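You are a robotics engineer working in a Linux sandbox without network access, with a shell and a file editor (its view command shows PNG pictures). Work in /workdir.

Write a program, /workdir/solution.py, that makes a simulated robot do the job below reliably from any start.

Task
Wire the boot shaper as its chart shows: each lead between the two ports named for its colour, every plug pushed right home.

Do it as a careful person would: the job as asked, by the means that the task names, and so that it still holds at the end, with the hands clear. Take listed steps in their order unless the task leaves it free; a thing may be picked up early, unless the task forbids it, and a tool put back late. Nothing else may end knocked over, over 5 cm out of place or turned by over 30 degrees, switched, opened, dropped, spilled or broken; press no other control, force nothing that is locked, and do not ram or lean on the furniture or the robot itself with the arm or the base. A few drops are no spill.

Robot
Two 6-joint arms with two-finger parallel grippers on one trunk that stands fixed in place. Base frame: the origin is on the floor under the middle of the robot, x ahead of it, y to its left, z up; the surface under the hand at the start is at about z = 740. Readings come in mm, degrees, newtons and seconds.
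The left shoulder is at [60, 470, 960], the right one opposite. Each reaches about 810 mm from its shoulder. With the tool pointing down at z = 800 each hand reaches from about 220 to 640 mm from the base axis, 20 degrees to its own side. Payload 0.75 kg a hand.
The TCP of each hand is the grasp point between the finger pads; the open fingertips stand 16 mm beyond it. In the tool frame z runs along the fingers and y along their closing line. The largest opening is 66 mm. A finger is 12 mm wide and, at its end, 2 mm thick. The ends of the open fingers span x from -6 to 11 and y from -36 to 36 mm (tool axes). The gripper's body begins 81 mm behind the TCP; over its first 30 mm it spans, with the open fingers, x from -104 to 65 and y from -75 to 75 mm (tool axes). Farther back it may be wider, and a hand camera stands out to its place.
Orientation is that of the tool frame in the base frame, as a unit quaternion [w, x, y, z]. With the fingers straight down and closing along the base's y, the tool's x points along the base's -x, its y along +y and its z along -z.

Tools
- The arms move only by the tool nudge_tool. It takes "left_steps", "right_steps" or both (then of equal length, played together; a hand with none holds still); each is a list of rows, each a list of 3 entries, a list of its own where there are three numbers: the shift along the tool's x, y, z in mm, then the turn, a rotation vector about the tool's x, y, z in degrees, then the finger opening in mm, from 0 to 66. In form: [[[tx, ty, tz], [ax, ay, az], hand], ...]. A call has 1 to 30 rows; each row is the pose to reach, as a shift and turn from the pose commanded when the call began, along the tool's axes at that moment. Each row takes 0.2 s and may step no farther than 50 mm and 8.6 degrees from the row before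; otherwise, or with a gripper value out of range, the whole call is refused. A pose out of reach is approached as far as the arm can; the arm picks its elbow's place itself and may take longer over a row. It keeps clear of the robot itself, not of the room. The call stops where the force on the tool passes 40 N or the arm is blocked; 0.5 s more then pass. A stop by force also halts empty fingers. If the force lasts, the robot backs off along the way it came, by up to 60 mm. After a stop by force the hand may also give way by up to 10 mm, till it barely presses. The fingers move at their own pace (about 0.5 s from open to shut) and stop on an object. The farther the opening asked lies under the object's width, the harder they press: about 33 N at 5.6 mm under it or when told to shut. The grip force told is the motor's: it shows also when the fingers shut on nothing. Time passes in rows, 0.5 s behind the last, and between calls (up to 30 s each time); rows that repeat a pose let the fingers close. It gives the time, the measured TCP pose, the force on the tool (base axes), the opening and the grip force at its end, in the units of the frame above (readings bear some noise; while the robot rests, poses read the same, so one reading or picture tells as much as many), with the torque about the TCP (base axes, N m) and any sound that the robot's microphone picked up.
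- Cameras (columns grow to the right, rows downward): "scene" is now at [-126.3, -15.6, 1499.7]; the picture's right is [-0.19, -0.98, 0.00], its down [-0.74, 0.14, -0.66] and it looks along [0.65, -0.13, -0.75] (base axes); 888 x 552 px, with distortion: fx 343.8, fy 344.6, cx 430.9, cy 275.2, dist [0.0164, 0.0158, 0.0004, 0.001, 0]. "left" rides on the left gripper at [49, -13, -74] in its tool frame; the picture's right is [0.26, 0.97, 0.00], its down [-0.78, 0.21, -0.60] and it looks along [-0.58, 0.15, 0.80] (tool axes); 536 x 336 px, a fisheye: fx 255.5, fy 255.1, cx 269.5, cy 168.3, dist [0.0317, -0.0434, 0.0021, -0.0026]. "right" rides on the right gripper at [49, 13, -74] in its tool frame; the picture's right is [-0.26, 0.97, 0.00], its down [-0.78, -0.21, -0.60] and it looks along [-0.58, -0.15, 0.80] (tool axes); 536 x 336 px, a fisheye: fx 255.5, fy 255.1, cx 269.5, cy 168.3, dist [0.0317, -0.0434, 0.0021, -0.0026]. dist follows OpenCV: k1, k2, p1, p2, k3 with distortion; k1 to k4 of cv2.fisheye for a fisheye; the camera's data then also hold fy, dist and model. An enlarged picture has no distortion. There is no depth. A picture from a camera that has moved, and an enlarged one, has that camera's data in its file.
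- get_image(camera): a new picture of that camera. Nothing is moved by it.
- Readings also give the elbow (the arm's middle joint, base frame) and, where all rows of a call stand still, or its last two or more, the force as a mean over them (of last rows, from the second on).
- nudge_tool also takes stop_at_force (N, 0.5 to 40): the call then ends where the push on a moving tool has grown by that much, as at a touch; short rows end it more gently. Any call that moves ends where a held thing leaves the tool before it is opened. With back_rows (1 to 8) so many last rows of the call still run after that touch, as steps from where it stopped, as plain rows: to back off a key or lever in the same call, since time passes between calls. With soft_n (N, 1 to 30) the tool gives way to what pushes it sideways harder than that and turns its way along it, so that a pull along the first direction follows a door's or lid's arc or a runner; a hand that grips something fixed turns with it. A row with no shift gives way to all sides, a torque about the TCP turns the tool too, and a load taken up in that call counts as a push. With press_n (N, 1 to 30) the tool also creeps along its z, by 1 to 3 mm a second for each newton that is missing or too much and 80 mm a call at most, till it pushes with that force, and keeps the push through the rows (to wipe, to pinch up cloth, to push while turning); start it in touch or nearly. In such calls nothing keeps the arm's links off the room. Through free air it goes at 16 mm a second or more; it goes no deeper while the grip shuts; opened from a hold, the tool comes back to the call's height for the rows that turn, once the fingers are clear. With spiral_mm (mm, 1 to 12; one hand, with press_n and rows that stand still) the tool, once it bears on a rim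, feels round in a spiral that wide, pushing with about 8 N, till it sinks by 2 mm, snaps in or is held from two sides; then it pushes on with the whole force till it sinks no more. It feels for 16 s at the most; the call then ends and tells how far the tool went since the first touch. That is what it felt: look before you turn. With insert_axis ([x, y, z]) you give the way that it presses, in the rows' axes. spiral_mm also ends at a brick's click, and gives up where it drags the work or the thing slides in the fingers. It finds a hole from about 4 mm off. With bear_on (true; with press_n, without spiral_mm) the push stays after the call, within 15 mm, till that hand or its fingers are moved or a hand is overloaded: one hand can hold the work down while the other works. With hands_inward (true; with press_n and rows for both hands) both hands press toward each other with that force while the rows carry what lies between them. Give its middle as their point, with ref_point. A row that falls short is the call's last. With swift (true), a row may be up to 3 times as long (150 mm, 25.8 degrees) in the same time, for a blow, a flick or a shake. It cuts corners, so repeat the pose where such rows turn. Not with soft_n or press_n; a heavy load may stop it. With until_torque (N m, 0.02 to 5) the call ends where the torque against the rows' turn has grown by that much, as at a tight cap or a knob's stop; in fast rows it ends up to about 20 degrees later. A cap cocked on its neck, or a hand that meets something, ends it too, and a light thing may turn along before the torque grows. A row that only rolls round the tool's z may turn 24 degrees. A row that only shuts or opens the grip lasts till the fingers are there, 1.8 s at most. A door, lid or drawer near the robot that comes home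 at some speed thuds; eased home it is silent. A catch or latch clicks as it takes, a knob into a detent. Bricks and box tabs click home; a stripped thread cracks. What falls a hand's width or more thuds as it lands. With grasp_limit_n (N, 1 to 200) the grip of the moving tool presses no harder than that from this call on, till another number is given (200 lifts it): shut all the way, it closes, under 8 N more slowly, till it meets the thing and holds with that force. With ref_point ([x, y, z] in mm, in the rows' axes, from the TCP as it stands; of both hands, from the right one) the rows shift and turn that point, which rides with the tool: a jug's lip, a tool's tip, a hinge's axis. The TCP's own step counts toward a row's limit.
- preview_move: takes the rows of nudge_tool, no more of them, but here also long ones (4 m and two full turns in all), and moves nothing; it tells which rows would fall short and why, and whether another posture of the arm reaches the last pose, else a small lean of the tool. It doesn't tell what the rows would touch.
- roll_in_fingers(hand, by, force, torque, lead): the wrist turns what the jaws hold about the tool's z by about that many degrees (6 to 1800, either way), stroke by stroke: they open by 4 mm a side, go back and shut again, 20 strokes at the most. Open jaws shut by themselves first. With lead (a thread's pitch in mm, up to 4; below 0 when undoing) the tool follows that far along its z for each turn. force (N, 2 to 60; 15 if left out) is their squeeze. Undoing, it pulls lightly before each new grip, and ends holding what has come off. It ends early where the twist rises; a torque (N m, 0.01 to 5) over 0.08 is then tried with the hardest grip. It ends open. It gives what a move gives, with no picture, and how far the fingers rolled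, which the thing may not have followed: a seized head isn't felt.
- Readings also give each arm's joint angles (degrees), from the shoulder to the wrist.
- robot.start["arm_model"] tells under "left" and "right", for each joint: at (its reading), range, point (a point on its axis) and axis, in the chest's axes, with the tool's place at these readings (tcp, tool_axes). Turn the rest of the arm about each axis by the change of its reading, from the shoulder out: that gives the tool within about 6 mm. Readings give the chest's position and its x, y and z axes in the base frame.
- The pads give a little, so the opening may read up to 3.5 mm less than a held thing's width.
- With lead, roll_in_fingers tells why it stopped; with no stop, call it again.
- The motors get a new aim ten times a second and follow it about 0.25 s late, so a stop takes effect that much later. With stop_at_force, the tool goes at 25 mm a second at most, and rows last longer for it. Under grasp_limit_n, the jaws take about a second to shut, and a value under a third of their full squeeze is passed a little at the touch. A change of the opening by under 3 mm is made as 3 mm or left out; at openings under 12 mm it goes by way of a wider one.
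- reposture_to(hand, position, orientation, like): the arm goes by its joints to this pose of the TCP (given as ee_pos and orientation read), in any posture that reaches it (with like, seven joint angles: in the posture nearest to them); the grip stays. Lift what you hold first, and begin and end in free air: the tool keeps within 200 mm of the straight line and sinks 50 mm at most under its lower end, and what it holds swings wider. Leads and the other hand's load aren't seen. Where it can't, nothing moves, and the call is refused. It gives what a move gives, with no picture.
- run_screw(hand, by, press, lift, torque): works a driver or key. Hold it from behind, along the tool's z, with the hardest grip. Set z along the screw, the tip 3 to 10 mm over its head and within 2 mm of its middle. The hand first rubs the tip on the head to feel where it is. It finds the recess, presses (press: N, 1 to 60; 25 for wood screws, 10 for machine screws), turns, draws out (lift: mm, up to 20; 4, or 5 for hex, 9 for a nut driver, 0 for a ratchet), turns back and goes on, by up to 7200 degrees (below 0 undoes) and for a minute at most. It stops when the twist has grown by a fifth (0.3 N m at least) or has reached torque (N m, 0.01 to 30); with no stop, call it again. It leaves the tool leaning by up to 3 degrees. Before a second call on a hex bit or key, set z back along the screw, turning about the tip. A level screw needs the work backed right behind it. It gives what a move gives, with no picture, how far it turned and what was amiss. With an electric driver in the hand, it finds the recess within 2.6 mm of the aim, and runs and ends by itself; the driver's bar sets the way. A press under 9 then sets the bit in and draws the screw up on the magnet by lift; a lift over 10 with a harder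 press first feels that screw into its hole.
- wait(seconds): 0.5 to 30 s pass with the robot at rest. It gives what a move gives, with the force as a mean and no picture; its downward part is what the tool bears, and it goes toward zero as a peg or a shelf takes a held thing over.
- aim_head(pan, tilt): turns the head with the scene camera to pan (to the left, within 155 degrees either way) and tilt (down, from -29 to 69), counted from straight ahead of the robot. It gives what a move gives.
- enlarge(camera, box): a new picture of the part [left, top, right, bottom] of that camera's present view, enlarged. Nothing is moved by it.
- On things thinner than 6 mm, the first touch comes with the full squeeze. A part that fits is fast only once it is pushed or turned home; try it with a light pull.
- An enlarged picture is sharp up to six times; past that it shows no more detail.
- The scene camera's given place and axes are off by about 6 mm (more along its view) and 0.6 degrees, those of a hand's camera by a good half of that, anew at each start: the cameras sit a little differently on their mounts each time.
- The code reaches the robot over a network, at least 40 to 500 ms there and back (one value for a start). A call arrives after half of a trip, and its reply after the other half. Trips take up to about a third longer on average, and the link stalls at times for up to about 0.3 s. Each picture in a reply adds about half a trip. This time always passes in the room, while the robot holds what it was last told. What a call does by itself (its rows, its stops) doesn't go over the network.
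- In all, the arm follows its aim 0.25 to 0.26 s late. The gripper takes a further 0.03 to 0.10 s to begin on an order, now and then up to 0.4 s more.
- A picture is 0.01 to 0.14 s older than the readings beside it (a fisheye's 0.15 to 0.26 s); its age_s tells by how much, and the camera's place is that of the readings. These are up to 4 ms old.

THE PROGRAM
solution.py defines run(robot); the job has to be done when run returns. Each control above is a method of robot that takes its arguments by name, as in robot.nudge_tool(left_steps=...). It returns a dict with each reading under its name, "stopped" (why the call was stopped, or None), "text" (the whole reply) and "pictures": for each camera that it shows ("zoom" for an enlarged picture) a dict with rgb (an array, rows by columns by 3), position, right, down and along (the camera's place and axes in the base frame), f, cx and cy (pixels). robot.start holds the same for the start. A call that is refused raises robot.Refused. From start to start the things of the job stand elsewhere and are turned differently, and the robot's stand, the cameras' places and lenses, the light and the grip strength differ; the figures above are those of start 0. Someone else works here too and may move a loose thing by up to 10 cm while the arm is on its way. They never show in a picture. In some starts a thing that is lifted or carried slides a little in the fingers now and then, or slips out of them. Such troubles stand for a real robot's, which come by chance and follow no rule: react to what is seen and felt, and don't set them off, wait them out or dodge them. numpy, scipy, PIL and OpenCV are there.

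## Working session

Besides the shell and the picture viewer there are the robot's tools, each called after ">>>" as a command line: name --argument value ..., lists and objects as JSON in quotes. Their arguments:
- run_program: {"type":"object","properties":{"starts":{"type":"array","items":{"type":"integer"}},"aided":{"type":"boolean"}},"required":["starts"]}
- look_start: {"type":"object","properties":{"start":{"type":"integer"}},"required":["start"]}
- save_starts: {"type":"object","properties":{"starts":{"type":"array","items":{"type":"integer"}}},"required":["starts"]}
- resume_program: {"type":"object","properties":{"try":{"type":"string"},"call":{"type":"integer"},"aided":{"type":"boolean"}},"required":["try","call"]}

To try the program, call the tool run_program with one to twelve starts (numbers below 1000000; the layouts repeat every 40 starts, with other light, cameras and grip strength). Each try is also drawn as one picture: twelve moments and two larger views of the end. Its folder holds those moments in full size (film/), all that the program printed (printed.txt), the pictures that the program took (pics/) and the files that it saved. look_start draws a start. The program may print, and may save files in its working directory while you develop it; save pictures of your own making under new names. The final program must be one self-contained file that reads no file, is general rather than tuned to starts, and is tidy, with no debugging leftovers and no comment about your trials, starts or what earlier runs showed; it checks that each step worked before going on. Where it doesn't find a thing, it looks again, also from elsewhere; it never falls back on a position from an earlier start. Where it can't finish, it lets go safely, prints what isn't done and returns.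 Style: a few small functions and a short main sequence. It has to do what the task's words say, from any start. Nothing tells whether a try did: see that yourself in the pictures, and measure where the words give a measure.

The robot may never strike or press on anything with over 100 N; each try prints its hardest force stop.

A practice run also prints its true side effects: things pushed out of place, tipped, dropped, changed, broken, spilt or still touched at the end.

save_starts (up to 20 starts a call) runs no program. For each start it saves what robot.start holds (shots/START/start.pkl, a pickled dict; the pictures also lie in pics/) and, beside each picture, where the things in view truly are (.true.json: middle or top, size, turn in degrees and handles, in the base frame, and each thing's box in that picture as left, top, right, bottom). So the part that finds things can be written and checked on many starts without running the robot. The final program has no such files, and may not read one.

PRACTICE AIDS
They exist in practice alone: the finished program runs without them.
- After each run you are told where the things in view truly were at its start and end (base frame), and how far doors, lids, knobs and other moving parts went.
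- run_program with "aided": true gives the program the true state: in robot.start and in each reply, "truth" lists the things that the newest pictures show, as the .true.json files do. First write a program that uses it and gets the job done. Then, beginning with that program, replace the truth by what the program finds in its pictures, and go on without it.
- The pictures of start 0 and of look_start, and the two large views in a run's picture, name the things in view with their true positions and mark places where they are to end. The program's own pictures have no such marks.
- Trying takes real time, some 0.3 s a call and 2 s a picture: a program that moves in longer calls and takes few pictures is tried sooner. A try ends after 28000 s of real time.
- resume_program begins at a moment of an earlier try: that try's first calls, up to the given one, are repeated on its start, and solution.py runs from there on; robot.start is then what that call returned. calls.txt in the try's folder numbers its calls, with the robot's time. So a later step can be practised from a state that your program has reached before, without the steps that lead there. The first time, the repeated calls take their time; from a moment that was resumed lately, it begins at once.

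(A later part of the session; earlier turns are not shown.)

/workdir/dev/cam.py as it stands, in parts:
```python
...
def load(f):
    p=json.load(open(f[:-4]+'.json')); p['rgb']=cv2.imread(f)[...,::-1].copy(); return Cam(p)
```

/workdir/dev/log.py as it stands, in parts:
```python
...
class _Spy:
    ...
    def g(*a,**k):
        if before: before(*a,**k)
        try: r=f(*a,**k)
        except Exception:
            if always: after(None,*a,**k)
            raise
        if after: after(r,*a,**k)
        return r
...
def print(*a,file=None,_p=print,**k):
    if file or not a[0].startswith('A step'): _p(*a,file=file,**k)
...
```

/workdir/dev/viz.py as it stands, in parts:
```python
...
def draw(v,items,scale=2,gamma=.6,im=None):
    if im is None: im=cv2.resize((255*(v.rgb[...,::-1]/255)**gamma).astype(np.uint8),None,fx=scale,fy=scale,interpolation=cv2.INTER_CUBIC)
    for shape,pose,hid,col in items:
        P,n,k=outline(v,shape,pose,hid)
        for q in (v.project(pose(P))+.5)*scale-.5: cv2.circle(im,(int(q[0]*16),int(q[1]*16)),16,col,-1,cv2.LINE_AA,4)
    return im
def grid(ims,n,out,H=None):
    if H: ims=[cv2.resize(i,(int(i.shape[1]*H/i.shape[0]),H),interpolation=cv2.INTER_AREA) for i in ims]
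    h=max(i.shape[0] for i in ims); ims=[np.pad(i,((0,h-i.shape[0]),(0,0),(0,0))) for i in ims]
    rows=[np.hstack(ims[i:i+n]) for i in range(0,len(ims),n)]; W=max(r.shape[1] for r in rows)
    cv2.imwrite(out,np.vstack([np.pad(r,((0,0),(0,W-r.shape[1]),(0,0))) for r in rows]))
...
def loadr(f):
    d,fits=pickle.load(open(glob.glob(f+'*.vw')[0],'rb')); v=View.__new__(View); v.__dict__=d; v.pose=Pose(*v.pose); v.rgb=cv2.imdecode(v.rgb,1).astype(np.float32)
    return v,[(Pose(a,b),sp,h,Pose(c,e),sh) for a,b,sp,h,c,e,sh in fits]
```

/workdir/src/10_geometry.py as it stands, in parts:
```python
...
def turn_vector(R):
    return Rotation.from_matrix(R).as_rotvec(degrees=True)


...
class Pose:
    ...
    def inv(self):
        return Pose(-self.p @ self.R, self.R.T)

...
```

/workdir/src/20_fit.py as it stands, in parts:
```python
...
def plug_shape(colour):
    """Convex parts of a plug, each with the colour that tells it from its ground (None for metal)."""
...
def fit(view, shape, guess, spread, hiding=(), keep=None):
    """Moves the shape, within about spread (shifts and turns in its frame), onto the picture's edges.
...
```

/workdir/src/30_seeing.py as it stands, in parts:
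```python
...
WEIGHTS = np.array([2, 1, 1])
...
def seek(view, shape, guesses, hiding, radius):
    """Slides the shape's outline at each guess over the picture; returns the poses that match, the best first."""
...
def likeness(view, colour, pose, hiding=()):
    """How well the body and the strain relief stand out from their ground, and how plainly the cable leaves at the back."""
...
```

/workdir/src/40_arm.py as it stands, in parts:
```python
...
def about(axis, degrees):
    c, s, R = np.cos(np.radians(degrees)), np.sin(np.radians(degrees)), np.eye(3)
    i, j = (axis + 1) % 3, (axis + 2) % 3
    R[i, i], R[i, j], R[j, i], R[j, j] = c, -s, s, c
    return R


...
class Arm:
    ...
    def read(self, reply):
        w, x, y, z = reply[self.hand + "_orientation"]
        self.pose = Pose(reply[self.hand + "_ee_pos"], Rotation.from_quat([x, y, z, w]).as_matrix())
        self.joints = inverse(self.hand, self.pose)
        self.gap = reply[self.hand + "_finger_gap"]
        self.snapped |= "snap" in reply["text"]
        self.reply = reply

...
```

```bash
cd /workdir && python dev/sum.py runs/023_* | cut -c1-230; cat dev/seg.sh dev/ins.sh dev/t28.py dev/only.py
```

```text
== runs/023_start0 9/10 D14 P! P12! R P12 D12 ?! ?! ?! ?! ?! ?! D13 D13 D12 P! D29!* P! D19!* T! P! D11 D12 T! P! P! D19!* P! D!* P! R P! P! P!* P! D11 P! | 1986.4 END real 2827
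   106 v018 red L (482,73 y-102) t90/0 c45 -> (384,64 y-117) HEAT L !! the plug got away between the fingers
   158 v022 red L (398,75 y-144) t72/0 c0 -> (315,122 y-153) HEAT L e1 p2 !! the plug slipped out of the fingers
   462 v062 gre !! no way to take the green lead
   462 v063 gre !! no way to take the green lead
   462 v064 gre !! no way to take the green lead
   462 v065 gre !! no way to take the green lead
   462 v066 gre !! no way to take the green lead
   462 v067 gre !! no way to take the green lead
   715 v103 yel R (374,-217 y162) t90/0 c0 -> (317,-170 y151) PROBE R !! the plug got away between the fingers
   760 v107 yel R (351,-177 y144) t55/0 c13 -> PROBE R [40N] [40N] [40N] [40N] [40N] [40N] e2 p9 !! the plug did not go home in PROBE R
   875 v130 yel R (366,-177 y156) t72/0 c0 -> (317,-170 y151) PROBE R !! the plug got away between the fingers
   919 v134 yel R (347,-177 y156) t55/0 c22 -> PROBE R [40N] [40N] [40N] [40N] [40N] [40N] e1 p9 !! the plug did not go home in PROBE R
   1022 v153 yel R CABLE (404,-199 y162) t90/0 c0 -> (349,-244 y162) !! the fingers closed to 0.0 mm
   1052 v156 yel search R (380,-181 y-168) t90/0 c0 -> (315,-164 y151) PROBE R !! it is not where it was seen
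   1228 v181 yel R CABLE (405,-202 y165) t90/180 c0 -> (409,-272 y165) !! the fingers closed to 0.0 mm
   1264 v184 yel R (366,-199 y174) t90/0 c22 -> (314,-165 y151) PROBE R !! the plug does not lie flat in the fingers
   1317 v188 yel R (338,-166 y162) t72/0 c0 -> (292,-194 y160) PROBE R !! the plug got away between the fingers
   1360 v192 yel R (336,-202 y168) t55/0 c26 -> PROBE R [40N] [40N] [40N] [40N] e1 p9 !! the plug did not go home in PROBE R
   1462 v210 yel R (348,-199 y168) t72/0 c0 -> (292,-194 y160) PROBE R !! the plug got away between the fingers
   1506 v214 yel search R (346,-203 y-162) t55/0 c26 -> PROBE R !! the fingers closed to 0.0 mm [40N] !! the right arm was held up: stopped in row 4 (right hand): th [40N] !! the right arm was held up: stopped in row 3 (right hand
   1569 v218 yel R (330,-200 y174) t90/0 c0 -> (291,-194 y160) PROBE R !! the plug got away between the fingers
   1659 v225 gre L (346,42 y126) t90/0 c0 -> (314,106 y-173) LEFTF PROBE !! the plug got away between the fingers
   1712 v229 gre L (363,92 y126) t90/0 c0 -> (314,76 y-166) LEFTF PROBE !! the plug does not lie flat in the fingers
   1769 v233 gre L (327,59 y168) t72/0 c13 -> (314,106 y-173) LEFTF PROBE [40N] !! the plug does not lie flat in the fingers
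   1826 v237 gre L (344,79 y174) t90/0 c0 -> (314,76 y-166) LEFTF PROBE !! out of the left arm's reach
   1942 v253 yel R (344,-205 y174) t72/0 c13 -> (292,-195 y160) PROBE R !! the plug got away between the fingers
== runs/023_start12 7/10 D13 P19!* P14 T! D60! D11 P19!* ?! ?! ?! T! D32 P! D11 D12 P12! R! R! ?! ?! ?! P! D12 P! P! P! P! P! ?! ?! ?! ?! ?! ?! ?! ?! ?! ?! ?! ?! ?! ?! ?! ?! ?! ?! ?! ?! ?! ?! | 1978.3 END real 2538
   94 v015 red L (381,254 y-150) t90/0 c0 -> (336,222 y-115) HEAT L [40N] [40N] [40N] [40N] [40N] [40N] e1 p9 !! the plug did not go home in HEAT L
   309 v048 yel search R CABLE (277,-109 y145) t90/0 c0 -> (362,-155 y145)
   357 v052 yel R (245,-276 y-126) t55/0 c13 -> RIGHTF PROBE e6 p0 !! the plug did not go home in RIGHT FORM PROBE
   532 v085 yel R (356,-21 y162) t90/0 c0 -> (292,-18 y133) PROBE R [40N] [40N] [40N] [40N] [40N] [40N] [40N] [40N] e1 p9 !! the right arm was held up: stopped in row 3 (right hand): th
   650 v105 yel search search search search !! no way to take the yellow lead
   691 v110 yel !! no way to take the yellow lead
   691 v111 yel search search search search !! no way to take the yellow lead
   736 v116 bla search search search search L CABLE (275,317 y-153) t90/0 c0 -> (349,308 y-153)
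   900 v138 bla L (313,159 y138) t90/0 c22 -> (314,252 y124) START SWITCH OUT !! the plug does not lie flat in the fingers
   1080 v163 blu R (419,-67 y84) t90/0 c0 -> (336,-18 y115) HEAT R e1 p2 !! the plug slipped out of the fingers
   1173 v174 blu R (496,-12 y-180) t72/180 c0 -> (358,-47 y156) !! it is not where it was seen
   1200 v176 blu L (496,-12 y-180) t55/180 c13 -> (358,-47 y81) !! the fingers closed to 12.0 mm
   1244 v179 blu search search search search !! no way to take the blue lead
   1284 v184 blu !! no way to take the blue lead
   1284 v185 blu search search search search !! no way to take the blue lead
   1327 v190 gre L (408,48 y132) t90/0 c26 -> (336,-48 y-110) PROBE L !! the plug got away between the fingers
   1444 v205 gre L (461,-81 y-144) t72/0 c71 -> (358,-47 y-107) LEFTF PROBE !! the fingers closed to 0.0 mm
   1480 v208 gre L (455,-86 y-138) t72/0 c71 -> (358,-47 y-106) LEFTF PROBE !! the fingers closed to 18.9 mm
   1517 v211 gre L (453,-86 y-132) t72/0 c71 -> (358,-46 y-107) LEFTF PROBE !! the fingers closed to 0.0 mm
   1556 v214 gre L (452,-86 y-132) t72/0 c71 -> (358,-45 y-107) LEFTF PROBE !! the plug got away between the fingers
   1606 v218 gre L (394,-38 y-144) t90/0 c22 -> (292,255 y139) LEFTF PROBE !! the left arm was held up: stopped in row 25 (left hand): the
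   1644 v221 blu !! no way to take the blue lead
   1644 v222 blu search search search search !! no way to take the blue lead
   1689 v227 blu !! no way to take the blue lead
   1689 v228 blu search search search search !! no way to take the blue lead
   1734 v233 blu !! no way to take the blue lead
   1734 v234 blu search search search search !! no way to take the blue lead
   1778 v239 blu !! no way to take the blue lead
   1778 v240 yel !! no way to take the yellow lead
   1778 v241 yel search search search search !! no way to take the yellow lead
   1824 v246 yel !! no way to take the yellow lead
   1824 v247 yel search search search search !! no way to take the yellow lead
   1866 v252 yel !! no way to take the yellow lead
   1866 v253 yel search search search search !! no way to take the yellow lead
   1908 v258 yel !! no way to take the yellow lead
   1908 v259 gre !! no way to take the green lead
   1908 v260 gre !! no way to take the green lead
   1908 v261 gre !! no way to take the green lead
   1908 v262 gre !! no way to take the green lead
   1908 v263 gre !! no way to take the green lead
   1908 v264 gre !! no way to take the green lead
   1908 v265 gre !! no way to take the green lead
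   1908 v266 blu search search search search !! no way to take the blue lead
== runs/023_start18 7/10 D13 ?! ?! ?! ?! ?! ?! D12 P19!* R! R! R! ?! ?! D11 P! D11 R P19!* D21 P! P! ?! ?! D11 D19!* P! D12 P! ?! ?! P! P! P! P! P! P! ?! ?! ?! ?! ?! ?! ?! ?! ?! ?! ?! ?! P! | 1611.5 END real 2095
   81 v015 red !! no way to take the red lead
   81 v016 red !! no way to take the red lead
   81 v017 red !! no way to take the red lead
   81 v018 red !! no way to take the red lead
   81 v019 red !! no way to take the red lead
   81 v020 red !! no way to take the red lead
   162 v032 blu R (520,-351 y-132) t90/0 c49 -> (356,-397 y-122) HEAT R [40N] [40N] [40N] [40N] [40N] [40N] [40N] [40N] e1 p9 !! the right arm was held up: stopped in row 4 (right hand): th
   259 v051 blu R (542,-66 y180) t55/180 c0 -> (405,-130 y138) !! it is not where it was seen
   284 v053 blu R (543,-66 y180) t72/180 c13 -> (383,-100 y136) !! it is not where it was seen
   311 v055 blu R (543,-66 y180) t72/180 c22 -> (383,-100 y136) !! it is not where it was seen
   335 v057 blu !! no way to take the blue lead
   335 v058 blu search search search search !! no way to take the blue lead
   433 v075 yel R (367,-256 y-162) t90/0 c0 -> (294,-249 y-165) PROBE R !! the plug got away between the fingers
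   563 v092 gre L (340,-41 y78) t90/0 c0 -> (404,200 y93) PROBE L [40N] [40N] [40N] [40N] [40N] [40N] [40N] [40N] e1 p9 !! the left arm was held up: stopped in row 3 (left hand): the 
   736 v123 gre L (544,107 y-168) t90/0 c22 -> (338,172 y-150) PROBE L !! it is not where it was seen
   754 v125 gre L (544,108 y-174) t90/0 c22 -> (338,172 y-150) PROBE L !! it is not where it was seen
   773 v127 gre !! no way to take the green lead
   773 v128 gre search search search search !! no way to take the green lead
   874 v145 bla L (350,211 y120) t55/0 c0 -> START SWITCH OUT [40N] [40N] [40N] [40N] [40N] [40N] [40N] e1 p9 !! the plug did not go home in START SWITCH OUT
   963 v166 bla L (359,199 y120) t90/0 c0 -> (382,232 y115) START SWITCH OUT !! the plug does not lie flat in the fingers
   1070 v182 red L (445,31 y-156) t90/0 c36 -> (293,175 y178) LEFTF HEAT !! the plug got away between the fingers
   1110 v186 blu !! no way to take the blue lead
   1110 v187 blu search search search search !! no way to take the blue lead
   1148 v192 red L (358,140 y150) t90/0 c13 -> (293,176 y178) LEFTF HEAT !! the plug got away between the fingers
   1186 v196 red L (356,140 y150) t90/0 c22 -> (293,176 y178) LEFTF HEAT !! the plug got away between the fingers
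   1226 v200 red L (348,140 y156) t72/0 c36 -> (293,176 y178) LEFTF HEAT !! the plug got away between the fingers
   1266 v204 red L (350,145 y150) t90/0 c49 -> (293,175 y178) LEFTF HEAT !! the plug got away between the fingers
   1306 v208 red L (348,137 y156) t90/0 c49 -> (292,175 y178) LEFTF HEAT !! the plug got away between the fingers
   1343 v212 red L (344,146 y150) t72/0 c45 -> (293,175 y178) LEFTF HEAT !! the plug got away between the fingers
   1382 v216 blu !! no way to take the blue lead
   1382 v217 blu search search search search !! no way to take the blue lead
   1419 v222 blu !! no way to take the blue lead
   1419 v223 blu search search search search !! no way to take the blue lead
   1456 v228 blu !! no way to take the blue lead
   1456 v229 gre !! no way to take the green lead
   1456 v230 gre search search search search !! no way to take the green lead
   1496 v235 gre !! no way to take the green lead
   1496 v236 gre search search search search !! no way to take the green lead
   1533 v241 gre !! no way to take the green lead
   1533 v242 gre search search search search !! no way to take the green lead
   1571 v247 gre !! no way to take the green lead
   1571 v248 red L (330,150 y162) t90/0 c13 -> (292,175 y178) LEFTF HEAT !! the plug got away between the fingers
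== runs/023_start22 9/10 D14 D19!* R! R! ?! ?! ?! D12 P! P12 D33 T R P12 D12 D32 D11 D! P! D! R P19!* D! ?! ?! ?! ?! ?! ?! ?! D! T! D20!* D11 ?! ?! ?! ?! ?! ?! ?! ?! ?! ?! ?! ?! ?! ?! ?! ?! | 1823.0 END real 2602
   84 v016 red L (470,80 y-120) t55/0 c26 -> HEAT L [40N] [40N] [40N] e1 p9 !! the left arm was held up: stopped in row 3 (left hand): the 
   177 v035 red L (597,65 y-180) t55/180 c0 -> (434,131 y-143) !! it is not where it was seen
   202 v037 red L (597,65 y-180) t55/180 c26 -> (434,131 y-143) !! it is not where it was seen
   228 v039 red search search search search !! no way to take the red lead
   263 v044 red !! no way to take the red lead
   263 v045 red search search search search !! no way to take the red lead
   363 v061 blu R (524,-107 y120) t90/0 c45 -> (431,-172 y117) HEAT R !! the plug got away between the fingers
   915 v155 bla R (410,113 y78) t55/0 c49 -> START !! the fingers closed to 0.0 mm
   945 v158 bla R (428,84 y84) t72/0 c71 -> (429,-292 y-82) START !! the fingers closed to 0.0 mm
   977 v161 bla R (440,83 y78) t55/0 c49 -> START !! the fingers closed to 0.0 mm
   1046 v167 bla R (318,40 y108) t90/0 c22 -> (320,-292 y-107) START [40N] [40N] [40N] [40N] e1 p9 !! the plug did not go home in START
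   1168 v186 bla R (355,-258 y-150) t55/0 c0 -> START !! the plug does not lie flat in the fingers
   1203 v190 red !! no way to take the red lead
   1203 v191 red search search search search !! no way to take the red lead
   1239 v196 red !! no way to take the red lead
   1239 v197 red search search search search !! no way to take the red lead
   1275 v202 red !! no way to take the red lead
   1275 v203 red search search search search !! no way to take the red lead
   1311 v208 red !! no way to take the red lead
   1311 v209 bla R (357,-257 y-144) t55/0 c13 -> START !! the fingers closed to 0.0 mm
   1340 v212 bla search search search search R CABLE (379,-244 y-142) t90/0 c0 -> (380,-174 y-142)
   1406 v219 bla R (362,-189 y-138) t55/0 c13 -> START [40N] e2 p0 !! the right arm was held up: stopped in row 5 (right hand): th
   1541 v249 red search search search search !! no way to take the red lead
   1576 v254 red !! no way to take the red lead
   1576 v255 red search search search search !! no way to take the red lead
   1611 v260 red !! no way to take the red lead
   1611 v261 red search search search search !! no way to take the red lead
   1646 v266 red !! no way to take the red lead
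   1646 v267 red search search search search !! no way to take the red lead
   1682 v272 red !! no way to take the red lead
   1682 v273 red search search search search !! no way to take the red lead
   1717 v278 red !! no way to take the red lead
   1717 v279 red search search search search !! no way to take the red lead
   1752 v284 red !! no way to take the red lead
   1752 v285 red search search search search !! no way to take the red lead
   1788 v290 red !! no way to take the red lead
   1788 v291 red search search search search !! no way to take the red lead
   1823 v296 red !! no way to take the red lead
== runs/023_start31 9/10 D13 D12 D15 T! T! T! T! T! T! D60! D11 R D! D29!* D11 P! T P10!* D!* D12 P! D11 P! D! D19!* P12 R D23 R! ?! ?! ?! ?! ?! ?! ?! ?! ?! ?! ?! ?! ?! ?! ?! ?! ?! ?! ?! ?! ?! | 1480.5 END real 2376
   211 v042 blu R CABLE (484,-210 y48) t90/180 c0 -> (423,-270 y48) !! it is not where it was seen
   228 v044 blu R CABLE (477,-219 y54) t90/0 c13 -> (416,-279 y54) !! it is not where it was seen
   251 v046 blu R CABLE (478,-218 y54) t90/180 c13 -> (416,-278 y54) !! it is not where it was seen
   268 v048 blu R CABLE (470,-238 y86) t72/180 c0 -> (408,-299 y86) !! it is not where it was seen
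   287 v050 blu R CABLE (470,-238 y86) t90/0 c13 -> (408,-298 y86) !! it is not where it was seen
   308 v052 blu R CABLE (487,-208 y46) t72/0 c0 -> (425,-268 y46) !! it is not where it was seen
   332 v054 yel R (268,-147 y84) t55/0 c26 -> RIGHTF PROBE e6 p0 !! the plug did not go home in RIGHT FORM PROBE
   530 v098 gre L (314,32 y-168) t55/0 c0 -> LEFTF PROBE !! the fingers closed to 0.0 mm
   559 v101 gre L (315,29 y-168) t55/0 c26 -> LEFTF PROBE [40N] [40N] [40N] [40N] [40N] [40N] e2 p9 !! the plug did not go home in LEFT FORM PROBE
   702 v132 yel R (482,-107 y-84) t90/0 c45 -> (407,-234 y-98) RIGHTF PROBE !! the fingers closed to 0.0 mm
   768 v138 yel R (336,-123 y-138) t90/0 c22 -> (407,-173 y-12) RIGHTF PROBE [40N] [40N] [40N] e1 p0 !! the right arm was held up: stopped in row 4 (right hand): th
   866 v151 yel R (502,-144 y12) t55/0 c0 -> RIGHTF PROBE [40N] !! the right arm was held up: stopped in row 6 (right hand): th
   1006 v173 yel R (475,-97 y-102) t90/0 c22 -> (317,-170 y-164) RIGHTF PROBE !! the fingers closed to 0.0 mm
   1084 v186 bla R (313,75 y90) t90/0 c22 -> (317,-290 y-97) START !! the plug got away between the fingers
   1135 v190 bla R (326,-240 y-114) t55/0 c13 -> START !! the fingers closed to 0.0 mm
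   1161 v193 bla R (327,-240 y-114) t55/0 c22 -> START [40N] e1 p9 !! the plug did not go home in START
   1448 v243 yel R (478,-92 y-96) t90/180 c58 -> (406,-289 y-126) !! the fingers closed to 0.0 mm
   1480 v246 yel !! no way to take the yellow lead
   1480 v247 yel !! no way to take the yellow lead
   1480 v248 yel !! no way to take the yellow lead
   1480 v249 yel !! no way to take the yellow lead
   1480 v250 yel !! no way to take the yellow lead
   1480 v251 yel !! no way to take the yellow lead
   1480 v252 yel !! no way to take the yellow lead
   1480 v253 yel !! no way to take the yellow lead
   1480 v254 yel !! no way to take the yellow lead
   1480 v255 yel !! no way to take the yellow lead
   1480 v256 yel !! no way to take the yellow lead
   1480 v257 yel !! no way to take the yellow lead
   1480 v258 yel !! no way to take the yellow lead
   1480 v259 yel !! no way to take the yellow lead
   1480 v260 yel !! no way to take the yellow lead
   1480 v261 yel !! no way to take the yellow lead
   1480 v262 yel !! no way to take the yellow lead
   1480 v263 yel !! no way to take the yellow lead
   1480 v264 yel !! no way to take the yellow lead
   1480 v265 yel !! no way to take the yellow lead
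   1480 v266 yel !! no way to take the yellow lead
== runs/023_start36 0/10  | 
== runs/023_start5 9/10 D12 T D12 D12 D12 D23 P! D12 P! D19!* P! P!* P! P!* P! D11 P11 P! P! P! P! P! P! P! P! P!* P! P! P! P!* P! P! P!* P!* P! P! P! P!* D!* T! D20!* D! D59!* D19!* P! T! D12! ?! ?! ?! | 2623.9 END real 4457
   356 v065 yel R (382,-64 y150) t90/0 c0 -> (292,-49 y160) PROBE R !! the plug got away between the fingers
   453 v080 gre L (283,39 y108) t72/0 c13 -> (424,11 y-4) PROBE L !! the plug got away between the fingers
   500 v084 gre L (417,57 y54) t55/0 c22 -> PROBE L [40N] [40N] [40N] [40N] [40N] e1 p9 !! the plug did not go home in PROBE L
   580 v102 gre L (477,5 y-108) t90/0 c45 -> (424,72 y-98) PROBE L !! the plug got away between the fingers
   625 v106 gre L (422,74 y-150) t90/0 c0 -> (424,72 y-89) PROBE L [40N] !! the left arm was held up: stopped in row 6 (left hand): the 
   700 v114 gre L (436,76 y-144) t90/0 c13 -> (424,103 y-91) PROBE L !! the plug slipped out of the fingers
   778 v125 gre L (441,114 y-150) t90/0 c0 -> (380,223 y-118) PROBE L [40N] !! the left arm was held up: stopped in row 4 (left hand): the  [thud]
   851 v133 gre L (542,160 y-168) t90/0 c0 -> (358,402 y112) LEFTF PROBE !! it is not where it was seen
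   998 v158 gre L (435,210 y168) t90/0 c13 -> (314,253 y158) LEFTF PROBE !! the plug got away between the fingers
   1035 v162 gre L (395,218 y168) t90/0 c0 -> (314,253 y158) LEFTF PROBE !! the plug got away between the fingers
   1073 v166 gre L (399,223 y168) t72/0 c13 -> (314,254 y158) LEFTF PROBE !! the plug got away between the fingers
   1110 v170 gre L (390,219 y168) t90/0 c26 -> (314,254 y158) LEFTF PROBE !! the plug got away between the fingers
   1148 v174 gre L (393,221 y168) t90/0 c26 -> (314,254 y158) LEFTF PROBE !! the plug got away between the fingers
   1186 v178 gre L (402,223 y168) t90/0 c36 -> (314,254 y158) LEFTF PROBE !! the plug got away between the fingers
   1223 v182 gre L (386,223 y168) t90/0 c36 -> (314,254 y158) LEFTF PROBE !! the plug got away between the fingers
   1261 v186 gre L (386,227 y168) t90/0 c36 -> (314,254 y158) LEFTF PROBE !! the plug got away between the fingers
   1298 v190 gre L (385,219 y174) t72/0 c26 -> (380,254 y106) PROBE L [40N] !! the left arm was held up: stopped in row 5 (left hand): the 
   1370 v198 gre L (396,256 y156) t90/0 c0 -> (314,254 y158) LEFTF PROBE !! the plug got away between the fingers
   1407 v202 gre L (381,217 y168) t72/0 c22 -> (314,254 y158) LEFTF PROBE !! the plug got away between the fingers
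   1446 v206 gre L (386,220 y168) t90/0 c45 -> (380,254 y116) PROBE L !! the plug does not lie flat in the fingers
   1489 v210 gre L (403,229 y162) t72/0 c26 -> (402,224 y-107) PROBE L [40N] [40N] !! the left arm was held up: stopped in row 3 (left hand): the 
   1557 v218 gre L (415,234 y-150) t72/0 c0 -> (314,254 y158) LEFTF PROBE !! the plug got away between the fingers
   1595 v222 gre L (542,161 y-168) t90/0 c26 -> (401,434 y87) LEFTF PROBE !! it is not where it was seen
   1614 v224 gre L (391,218 y-180) t90/0 c49 -> (379,254 y112) PROBE L [40N] !! the left arm was held up: stopped in row 6 (left hand): the 
   1684 v232 gre L (400,243 y174) t72/0 c13 -> (401,284 y104) PROBE L [40N] !! the left arm was held up: stopped in row 4 (left hand): the 
   1754 v241 gre L (425,273 y168) t90/0 c13 -> (401,314 y101) PROBE L !! the plug does not lie flat in the fingers
   1798 v245 gre L (427,270 y162) t90/0 c0 -> (423,314 y93) PROBE L !! the plug got away between the fingers
   1836 v249 gre L (448,283 y156) t90/0 c26 -> (401,254 y106) PROBE L !! the plug does not lie flat in the fingers
   1880 v253 gre L (413,249 y168) t90/0 c26 -> (401,284 y101) PROBE L [40N] [40N] !! the left arm was held up: stopped in row 4 (left hand): the 
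   1950 v264 gre L (506,207 y-18) t55/0 c13 -> PROBE L [40N] !! the left arm was held up: stopped in row 6 (left hand): the 
   2020 v271 gre L CABLE (454,208 y-178) t90/0 c0 -> (345,223 y-178) !! the fingers closed to 0.0 mm
   2043 v274 gre L (470,220 y12) t55/0 c0 -> PROBE L [40N] [40N] [40N] e2 p0 !! the port is not to be seen
   2140 v295 gre L (470,207 y42) t55/0 c49 -> PROBE L !! the fingers closed to 0.0 mm
   2166 v298 gre search search L (471,229 y18) t55/0 c49 -> PROBE L [40N] e5 p9 !! the plug did not go home in PROBE L
   2340 v338 gre L (462,229 y54) t55/0 c49 -> PROBE L [40N] e1 p9 !! the plug did not go home in PROBE L
   2441 v356 gre L (455,223 y36) t72/0 c13 -> (401,284 y40) PROBE L !! the plug does not lie flat in the fingers
   2490 v360 gre L CABLE (458,201 y160) t90/0 c0 -> (350,296 y160) !! the fingers closed to 0.1 mm
   2514 v363 gre search search L (410,257 y54) t55/0 c26 -> PROBE L OK e1 p2
   2587 v376 gre !! no way to take the green lead
   2587 v377 gre search search search search !! no way to take the green lead
   2624 v382 gre !! no way to take the green lead
== runs/023_start7 10/10 D13 P! P! P! D13 P! P14 P14 P11 D! P! P11 D11 R P! P! D11 D11 P! P! P21 | 1220.4 END real 1709
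   91 v017 red L (462,241 y-156) t72/0 c0 -> (364,270 y-152) HEAT L !! the plug got away between the fingers
   131 v021 red L (392,281 y-174) t72/0 c0 -> (342,304 y-161) HEAT L !! the plug got away between the fingers
   170 v025 red L (379,311 y180) t72/0 c0 -> (343,308 y-161) HEAT L !! the plug got away between the fingers
   274 v041 blu R (529,-213 y-90) t72/0 c45 -> (459,-292 y-99) RIGHTF HEAT !! the fingers closed to 0.0 mm
   584 v088 gre L (450,22 y-138) t55/0 c26 -> LEFTF PROBE !! the fingers closed to 0.0 mm
   615 v091 gre L (449,24 y-138) t72/0 c22 -> (370,253 y157) LEFTF PROBE !! the plug got away between the fingers
   836 v120 yel L (413,-33 y144) t90/0 c49 -> (414,17 y-115) PROBE R !! the plug got away between the fingers
   881 v124 yel L (410,25 y-174) t72/0 c22 -> (436,-13 y-113) PROBE R !! out of the left arm's reach
   1042 v150 bla L (488,110 y-168) t90/0 c0 -> (458,288 y96) START SWITCH OUT !! the plug does not lie flat in the fingers
   1092 v154 bla L (458,308 y168) t72/0 c0 -> (414,288 y119) START SWITCH OUT !! the plug does not lie flat in the fingers
#!/bin/bash
# seg.sh run t0 t1 [grep]
awk -v a=$2 -v b=$3 '$1>=a && $1<=b' runs/$1/log.txt | sed 's/  */ /g; s/\[ /[/g; s/ \]/]/g; s/\. / /g; s/\.\]/]/g' | grep -E "${4:-.}" | cut -c1-190
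#!/bin/bash
# ins.sh run t0 t1 : compact insertion log
dev/seg.sh $1 $2 $3 "look|push|ENTERED|!|RECOVER|INSERTED|move" | sed -E 's/ disc d \[[^]]*\]//; s/stopped in row ([0-9]+) \((left|right) hand\):/r\1/; s/passed its limit at//; s/held //; s/ g [0-9.]+$//' | cut -c1-125
# offline: play the planner on the layouts with a simple cable model
exec(open('dev/viz.py').read())
import sys,time
rigs=pickle.load(open('tmp/rigs2.pkl','rb')); rnd=np.random.default_rng(1)
class Rb: pass
yaw=lambda p:int(np.degrees(np.arctan2(p.R[1,0],p.R[0,0])))
f=lambda p:f"({p.p[0]:.0f},{p.p[1]:.0f},{yaw(p)})"
verbose='-v' in sys.argv; tot=[]
for s in [int(a) for a in sys.argv[1:] if a!='-v']:
    rb=Rb(); rb.start=pickle.load(open(f'shots/{s}/start.pkl','rb')); c=Cell(rb); c.rig=Pose(*rigs[s])
    T=json.load(open(glob.glob(f'shots/{s}/pics/*scene*.true.json')[0])); T=T if isinstance(T,list) else T.get('things',T)
    for col in CHART:
        P=[np.array(x['centre'],float) for x in T if x['name']==col+' plug']
        if len(P)==1: P.append(P[0]+(0,280*(1 if (P[0][1]-c.rig.p[1])*(1 if col in('red','black') else -1)<250 else -1)*(1 if col in('red','black') else -1),0))
        c.loose[col]=[Pose(a,axes((a-b)*(1,1,0),UP)@about(2,rnd.uniform(-15,15))) for a,b in (P,P[::-1])] if P else []
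    line=f'{s} rig {c.rig.p[:2].astype(int)}'; t=time.time()
    for col in ('red','blue','yellow','green','black'):
        out=''
        if not c.loose[col]: c.home|=set(CHART[col]); continue
        while c.open_ports(col) and c.tries[col]<8:
            m=Plan(c,col).plug_move(); c.tries[col]+=1
            if m is None:
                out+='X'; 
                if verbose: print('    stuck',col,[f(p) for p in c.loose[col]])
                p=c.loose[col][0]; q=min(Plan(c,col).free_points(70),key=lambda q:distance(q,p.p)); p.p=q; continue
            h,p,g,place,port=m; goal=port or place; mate=next((o for o in c.loose[col] if o is not p),None)
            if verbose: print('   ',col,h,f(p),f"t{g.tilt}/{g.turned} c{g.cost:.0f} ->",place and f(place),port)
            pt=c.port(goal).p if isinstance(goal,str) else goal.p; c.loose[col]=[]
            if mate:
                e=trailing(c,mate,pt)[0]; e=e@Pose(R=about(2,rnd.uniform(-35,35)))
                while c.room(e.p)<8: e=e.shifted((np.sign(c.rig.p[0]-130-e.p[0])*5,2,0))
                c.loose[col]=[e]
            if isinstance(goal,str): c.home.add(goal); out+='P' if place else 'I'
            else:
                tail=e.p if mate else c.anchor(col); c.loose[col].append(Pose(pt+np.r_[rnd.normal(size=2)*12,0],axes((pt-tail)*(1,1,0),UP)@about(2,rnd.uniform(-35,35)))); out+='r'
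        line+=f' {col[:3]} {out}'; tot.append(out); c.home|=set(CHART[col]); c.loose[col]=[]
    print(line,'%.0fs'%(time.time()-t),flush=True)
print('pivots',sum(o.count('P') for o in tot),'reloc',sum(o.count('r') for o in tot),'stuck',sum(o.count('X') for o in tot),'unfinished',sum(o.count('I')+o.count('P')<2 for o in tot))

_wire=wire
def wire(cell,colour,attempts=3):
    if colour in ('red','black'): _wire(cell,colour,attempts)
```

```bash
cd /workdir && cp -r src tmp/src_023 && grep -h " held v" runs/023_*/log.txt | sed 's/  */ /g; s/\[ /[/g' | awk '{$1="";$2="";$3="";print}' | sort -t'[' -k4 | head -70 | paste - - | cut -c1-170
```

```text
   [-1.9 0.1 2.1] [0 8 2] [0 43 38] gap 11.3	   [-1.8 -0.5 0.2] [-1 10 1] [100 100 100] gap 11.2
   [-2.5 0.3 -1.1] [0 6 0] [100 100 100] gap 11.4	   [-7. 1. 1.4] [0 6 0] [100 100 100] gap 13.8
   [-1.1 0.9 1.9] [0 -1 -2] [100 100 100] gap 13.9	   [0.3 0.7 -2.5] [0 0 0] [100 100 100] gap 13.9
   [1.1 -0.1 -0.6] [0 2 0] [100 100 100] gap 13.9	   [2.2 1.4 1.5] [0 1 0] [100 100 100] gap 14.0
   [-2.5 0.4 12.8] [1 21 -1] [100 100 85] gap 11.3	   [1.7 -1.2 1. ] [-1 4 -2] [100 100 90] gap 11.4
   [-2.1 0.6 -3.3] [0 21 1] [100 100 97] gap 11.3	   [-0.8 1.5 6.6] [1 13 1] [100 100 98] gap 11.5
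   [3.3 0.1 -1.7] [-1 7 0] [100 54 100] gap 11.4	   [-1.5 0.1 1.6] [0 4 -1] [100 55 100] gap 14.0
   [2. -0.4 -6.4] [-1 18 0] [100 55 89] gap 11.2	   [0.2 -0.7 1.8] [0 4 0] [100 59 100] gap 11.2
   [3.3 2.7 0.2] [0 6 0] [100 60 100] gap 11.3	   [-3.5 -0.5 -5.6] [0 4 1] [100 66 100] gap 13.9
   [-0.5 -0.4 1.1] [0 2 -1] [100 85 100] gap 14.0	   [2.1 -0.2 -1.2] [0 23 0] [100 87 87] gap 11.2
   [2.5 -0.3 -0.4] [0 0 -1] [100 89 95] gap 14.0	   [3.2 -0.2 -5.2] [0 11 0] [100 90 100] gap 11.0
   [-4.3 -0.2 2.2] [0 -12 0] [100 90 100] gap 11.3	   [0.9 0.2 -5.3] [0 8 1] [100 92 90] gap 11.2
   [2. -0.1 2.8] [0 6 -1] [100 93 100] gap 11.3	   [-0.7 0. -1.8] [0 3 0] [100 93 100] gap 11.4
   [3.5 -0.3 2.2] [0 4 -1] [100 94 100] gap 11.3	   [0.3 0.2 0.9] [0 1 1] [100 94 100] gap 13.8
   [-2. 0.1 1.7] [0 1 0] [100 94 100] gap 13.9	   [-3.1 1.5 -7.6] [1 5 0] [100 95 100] gap 11.2
   [1.5 0.1 -11.7] [-1 0 1] [100 95 100] gap 13.8	   [-1.3 0.6 -1.5] [0 3 0] [100 95 100] gap 14.0
   [-2.5 0.4 -2. ] [0 6 0] [100 95 88] gap 11.3	   [-2.8 2.4 3.2] [0 -2 -1] [100 96 100] gap 11.3
   [-2.2 0.2 -0.6] [0 2 -1] [100 96 100] gap 14.0	   [0.8 1.2 -4.9] [0 6 2] [100 97 100] gap 11.3
   [-8.1 -0.3 -5.5] [-1 1 -1] [100 97 100] gap 13.9	   [-0.1 -0.1 0.1] [0 -1 1] [100 97 90] gap 11.4
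   [0.4 -0.4 -0.2] [0 1 0] [100 99 100] gap 11.3	   [-4.6 -0.4 6. ] [0 9 1] [15 14 54] gap 13.0
   [2.9 0.2 -0. ] [0 -2 2] [21 57 33] gap 14.1	   [2.3 0.6 -1.9] [0 -1 -1] [22 14 60] gap 11.2
   [0.3 -0.4 5.3] [0 8 3] [29 63 57] gap 11.2	   [2.8 0. 0.5] [0 5 -2] [32 56 44] gap 11.2
   [-6.5 -0.5 -5. ] [0 0 2] [32 76 42] gap 13.9	   [-4.7 0.1 2.4] [0 0 0] [43 9 52] gap 9.9
   [-2.9 -0.2 4.4] [0 -1 0] [46 47 96] gap 11.3	   [0.1 0.7 1.9] [0 8 0] [50 60 89] gap 11.2
   [3.4 1.6 -3.8] [1 1 -2] [55 41 74] gap 11.3	   [-2.2 -2.3 0.6] [-1 4 0] [61 99 100] gap 11.1
   [3.9 -1.7 -0.2] [-2 7 -1] [62 94 94] gap 11.2	   [3.1 0. -3.6] [-1 -12 2] [66 74 100] gap 11.4
   [-0.1 1.2 -3.4] [0 1 2] [68 100 100] gap 13.9	   [-1.6 -2.3 -1.8] [0 0 -1] [68 100 100] gap 13.9
   [-0.3 0.6 -2.8] [0 -2 -2] [7 18 60] gap 11.2	   [2.2 -1.1 0.2] [0 3 0] [70 97 100] gap 13.8
   [-1.5 -1.1 3.7] [0 12 1] [71 100 99] gap 14.0	   [2.4 -2.4 2.6] [0 4 1] [73 100 100] gap 14.0
   [2.8 -1.8 1.2] [0 -1 0] [75 82 100] gap 11.4	   [1.1 1.1 1.8] [0 8 0] [75 95 100] gap 11.3
   [0.6 -1.4 0.2] [0 1 -1] [76 63 100] gap 13.8	   [4.4 -0.4 1.6] [0 8 0] [77 92 89] gap 11.3
   [-0.5 -0.1 -2.2] [0 3 -1] [80 65 100] gap 11.5	   [0.7 -0.5 -2.6] [0 11 -1] [80 84 100] gap 11.2
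   [-0.6 0.4 2. ] [1 3 0] [81 100 98] gap 14.0	   [7.2 -1.1 -2.5] [0 6 -2] [84 92 100] gap 11.1
   [-2.6 -0.4 0.2] [0 0 -1] [84 98 100] gap 11.4	   [0.8 -0.5 1.3] [0 3 -1] [85 50 89] gap 11.5
   [-0.2 -0.4 -2.5] [0 4 1] [85 67 100] gap 11.2	   [-3.2 -2. -2.7] [-1 0 -1] [86 100 100] gap 14.0
```

```bash
cd /workdir && cat dev/viz.py dev/before.py dev/cat.py; cat dev/pushes.py | head -30
```

```text
import glob,pickle,json
for _f in sorted(glob.glob('/workdir/src/[1-8]*.py')): exec(compile(open(_f).read(),_f,'exec'))
np.set_printoptions(precision=2,suppress=True,linewidth=170)
def loadv(f):
    if f.endswith('.pkl'): return View(list(pickle.load(open(f,'rb'))['pictures'].values())[0])
    p=json.load(open(f[:-4]+'.json')); p['rgb']=cv2.imread(f)[...,::-1]; return View(p)
def draw(v,items,scale=2,gamma=.6,im=None):
    if im is None: im=cv2.resize((255*(v.rgb[...,::-1]/255)**gamma).astype(np.uint8),None,fx=scale,fy=scale,interpolation=cv2.INTER_CUBIC)
    for shape,pose,hid,col in items:
        P,n,k=outline(v,shape,pose,hid)
        for q in (v.project(pose(P))+.5)*scale-.5: cv2.circle(im,(int(q[0]*16),int(q[1]*16)),16,col,-1,cv2.LINE_AA,4)
    return im
def grid(ims,n,out,H=None):
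    if H: ims=[cv2.resize(i,(int(i.shape[1]*H/i.shape[0]),H),interpolation=cv2.INTER_AREA) for i in ims]
    h=max(i.shape[0] for i in ims); ims=[np.pad(i,((0,h-i.shape[0]),(0,0),(0,0))) for i in ims]
    rows=[np.hstack(ims[i:i+n]) for i in range(0,len(ims),n)]; W=max(r.shape[1] for r in rows)
    cv2.imwrite(out,np.vstack([np.pad(r,((0,0),(0,W-r.shape[1]),(0,0))) for r in rows]))
def tool(r,h):
    q=r[h+'_orientation']; return Pose(r[h+'_ee_pos'],Rotation.from_quat([q[1],q[2],q[3],q[0]]).as_matrix())
def loadw(f):
    v=View.__new__(View); v.__dict__=pickle.load(open(f,'rb')); v.pose=Pose(*v.pose); return v
def loadr(f):
    d,fits=pickle.load(open(glob.glob(f+'*.vw')[0],'rb')); v=View.__new__(View); v.__dict__=d; v.pose=Pose(*v.pose); v.rgb=cv2.imdecode(v.rgb,1).astype(np.float32)
    return v,[(Pose(a,b),sp,h,Pose(c,e),sh) for a,b,sp,h,c,e,sh in fits]
import sys,re,glob,subprocess
# before.py PATTERN kind maxn runs... : montage of the last picture(s) before each matching RECOVER/TROUBLE line
pat,back,maxn=sys.argv[1],int(sys.argv[2]),int(sys.argv[3]); files=[]
for d in sys.argv[4:]:
    vs=[]; n=0
    for l in open(d+'/log.txt'):
        m=re.search(r' (v\d\d\d)',l)
        if m: vs.append((m.group(1),l.strip()))
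        if 'RECOVER' in l and re.search(pat,l) and n<maxn:
            n+=1
            for v,line in vs[-back:]: files+=glob.glob(f'{d}/{v}*.jpg'); print(d[-2:],re.sub(' +',' ',line)[:110])
subprocess.run(['python','dev/cat.py','tmp/a.png','6','300']+files)
import sys,cv2,numpy as np
out=sys.argv[1]; n=int(sys.argv[2]); H=int(sys.argv[3]); fs=sys.argv[4:]
ims=[]
for f in fs:
    im=cv2.imread(f); im=cv2.resize(im,(int(im.shape[1]*H/im.shape[0]),H),interpolation=cv2.INTER_AREA if im.shape[0]>H else cv2.INTER_CUBIC)
    cv2.putText(im,f.split('/')[-1][:-4],(5,18),0,.55,(255,0,255),1); ims.append(im)
rows=[np.hstack(ims[i:i+n]) for i in range(0,len(ims),n)]
W=max(r.shape[1] for r in rows)
cv2.imwrite(out,np.vstack([np.pad(r,((0,0),(0,W-r.shape[1]),(0,0))) for r in rows]))
import sys,re
# one line per insertion: held at entry, held at end, gaps after each push
for d in sys.argv[1:]:
    cur=None
    for l in open(d+'/log.txt'):
        p=l.split()
        if len(p)<2: continue
        if p[1]=='PLAN': cur=None; plan=l
        if p[1]=='SURVEY': col=p[3]
        if p[1]=='look':
            v=[[float(x) for x in m.split()] for m in re.findall(r'\[([-\d. ]+)\]',l)]; g=float(re.search(r'gap (\S+)',l).group(1)); tz=re.search(r'tz \[\((\d+)',l)
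            last=(v[0],v[1],g,int(tz.group(1)) if tz else 0,p[2],v[5])
            if cur is not None: cur.append(last)
        if p[1]=='ENTERED' and p[2]=='True': cur=[last]; t=p[0]; az=p[4]
        if p[1] in('INSERTED','RECOVER') and cur:
            if p[1]=='RECOVER' or len(cur)>4 or '-a' in sys.argv:
                a,b=cur[0],cur[-1]
                print(d[-2:],t,a[4],col[:3],'az',az,'OK' if p[1]=='INSERTED' else '--','held',a[0][0],a[0][2],int(a[1][1]),'->',b[0][0],b[0][2],int(b[1][1]),'lean',a[5],'x',[round(c[0][0]) for c in cur[1:6]],'tz',[c[3]%100 for c in cur[:7]])
            cur=None
```

```bash
cd /workdir && python - <<'E'
s=open('dev/viz.py').read()
s=s.replace("d,fits=pickle.load(open(glob.glob(f+'*.vw')[0],'rb'))","d,fits,*_=pickle.load(open(glob.glob(f+'*.vw')[0],'rb'))")
open('dev/viz.py','w').write(s)
E
cat > dev/t30.py <<'E'
exec(open('dev/viz.py').read())
import time,re
ims=[]; 
for f in sorted(glob.glob('runs/023_*/v*_held.vw')):
    col=f.split('_')[-2]; v,fits=loadr(f[:-3]); g,sp,h,r,sh=fits[-1]
    t=time.time(); shape=plug_shape(col)
    guesses=[g@Pose((x,0,z),about(1,p)) for p in (-12,0,12,24) for x,z in ((0,0),(-6,6),(6,-6),(-12,12))]
    starts=seek(v,shape,guesses,h,45)[:4]
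    res=[fit(v,shape,s,(3,1.5,3,3,6,2),h) for s in starts]
    sc=lambda p,s:(s+likeness(v,col,p,h))@WEIGHTS
    p,s=max(res,key=lambda a:sc(*a)); d=g.inv@p; d0=g.inv@r
    if np.linalg.norm(p.p-r.p)>3 or s[0]<.7 or sh[0]<.7:
        print(f[14:24],'old',d0.p.round(),turn_vector(d0.R).round(),(sh*100).astype(int),'%.1f'%sc(r,sh),'new',d.p.round(),turn_vector(d.R).round(),(s*100).astype(int),'%.1f %.1fs'%(sc(p,s),time.time()-t))
        im=draw(v,[(shape,r,h,(0,0,255)),(shape,p,h,(255,255,0))],1); cv2.putText(im,f[14:24],(5,25),0,.9,(255,0,255),2); ims.append(im)
grid(ims,7,'tmp/a.png',290)
E
python dev/t30.py | sed 's/  */ /g; s/\. / /g; s/\.\]/]/g; s/\[ /[/g'
```

```text
0/v026_red old [-5 -0 6] [0 9 1] [15 14 54] 1.6 new [-17 0 -9] [-0 4 -6] [100 95 100] 7.9 0.5s
0/v162_bla old [4 -2 -0] [-2 7 -1] [61 94 93] 6.9 new [4 -2 -0] [-6 1 0] [72 100 96] 7.2 0.5s
12/v155_bl old [-0 1 -3] [0 1 2] [67 100 100] 7.3 new [-0 1 -3] [2 1 2] [67 100 100] 7.3 0.5s
18/v096_gr old [-3 -0 4] [0 -1 -0] [46 46 96] 6.1 new [-3 -1 8] [-2 -13 -2] [89 50 100] 7.3 0.5s
22/v006_re old [-2 -2 -2] [-0 -0 -1] [67 100 100] 7.3 new [-2 -2 -2] [1 2 -2] [86 94 100] 7.7 0.5s
22/v019_re old [-6 -0 -5] [0 -0 2] [32 76 41] 4.3 new [-8 0 3] [-2 6 2] [100 100 100] 8.0 0.5s
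22/v147_bl old [0 1 2] [0 8 -0] [50 59 88] 6.1 new [0 1 2] [-1 15 -1] [52 87 87] 6.4 0.4s
22/v171_bl old [-5 0 2] [-0 0 0] [43 8 52] 3.6 new [-22 0 1] [-2 4 1] [100 96 98] 7.8 0.5s
22/v222_bl old [3 0 1] [0 5 -2] [31 56 44] 4.2 new [19 0 3] [-3 1 3] [100 96 88] 7.6 0.5s
31/v142_ye old [3 0 -4] [-1 -12 2] [65 73 100] 6.9 new [3 0 -3] [0 -14 3] [100 51 100] 7.4 0.4s
5/v110_gre old [-0 1 -3] [0 -2 -2] [6 17 60] 3.0 new [6 1 12] [-1 10 -1] [98 100 90] 7.8 0.5s
5/v118_gre old [2 1 -2] [0 -1 -1] [21 14 60] 3.2 new [8 2 13] [-1 9 -0] [98 100 92] 7.9 0.5s
5/v236_gre old [0 -0 5] [0 8 3] [28 63 56] 3.9 new [4 0 14] [-5 31 3] [100 100 84] 7.4 0.5s
5/v341_gre old [-2 0 2] [0 8 2] [0 43 38] 2.0 new [-8 2 3] [1 -18 1] [100 82 90] 7.7 0.5s
5/v368_gre old [3 2 -4] [1 1 -2] [54 40 74] 5.2 new [5 2 4] [-1 -5 -1] [97 100 74] 7.5 0.5s
7/v065_blu old [3 0 -0] [-0 -2 2] [20 56 32] 3.4 new [14 1 3] [-1 8 2] [93 100 98] 7.8 0.5s
7/v131_yel old [-2 -2 1] [-1 4 -0] [61 98 100] 7.2 new [-2 -2 0] [-7 12 -0] [91 88 100] 7.7 0.5s
```

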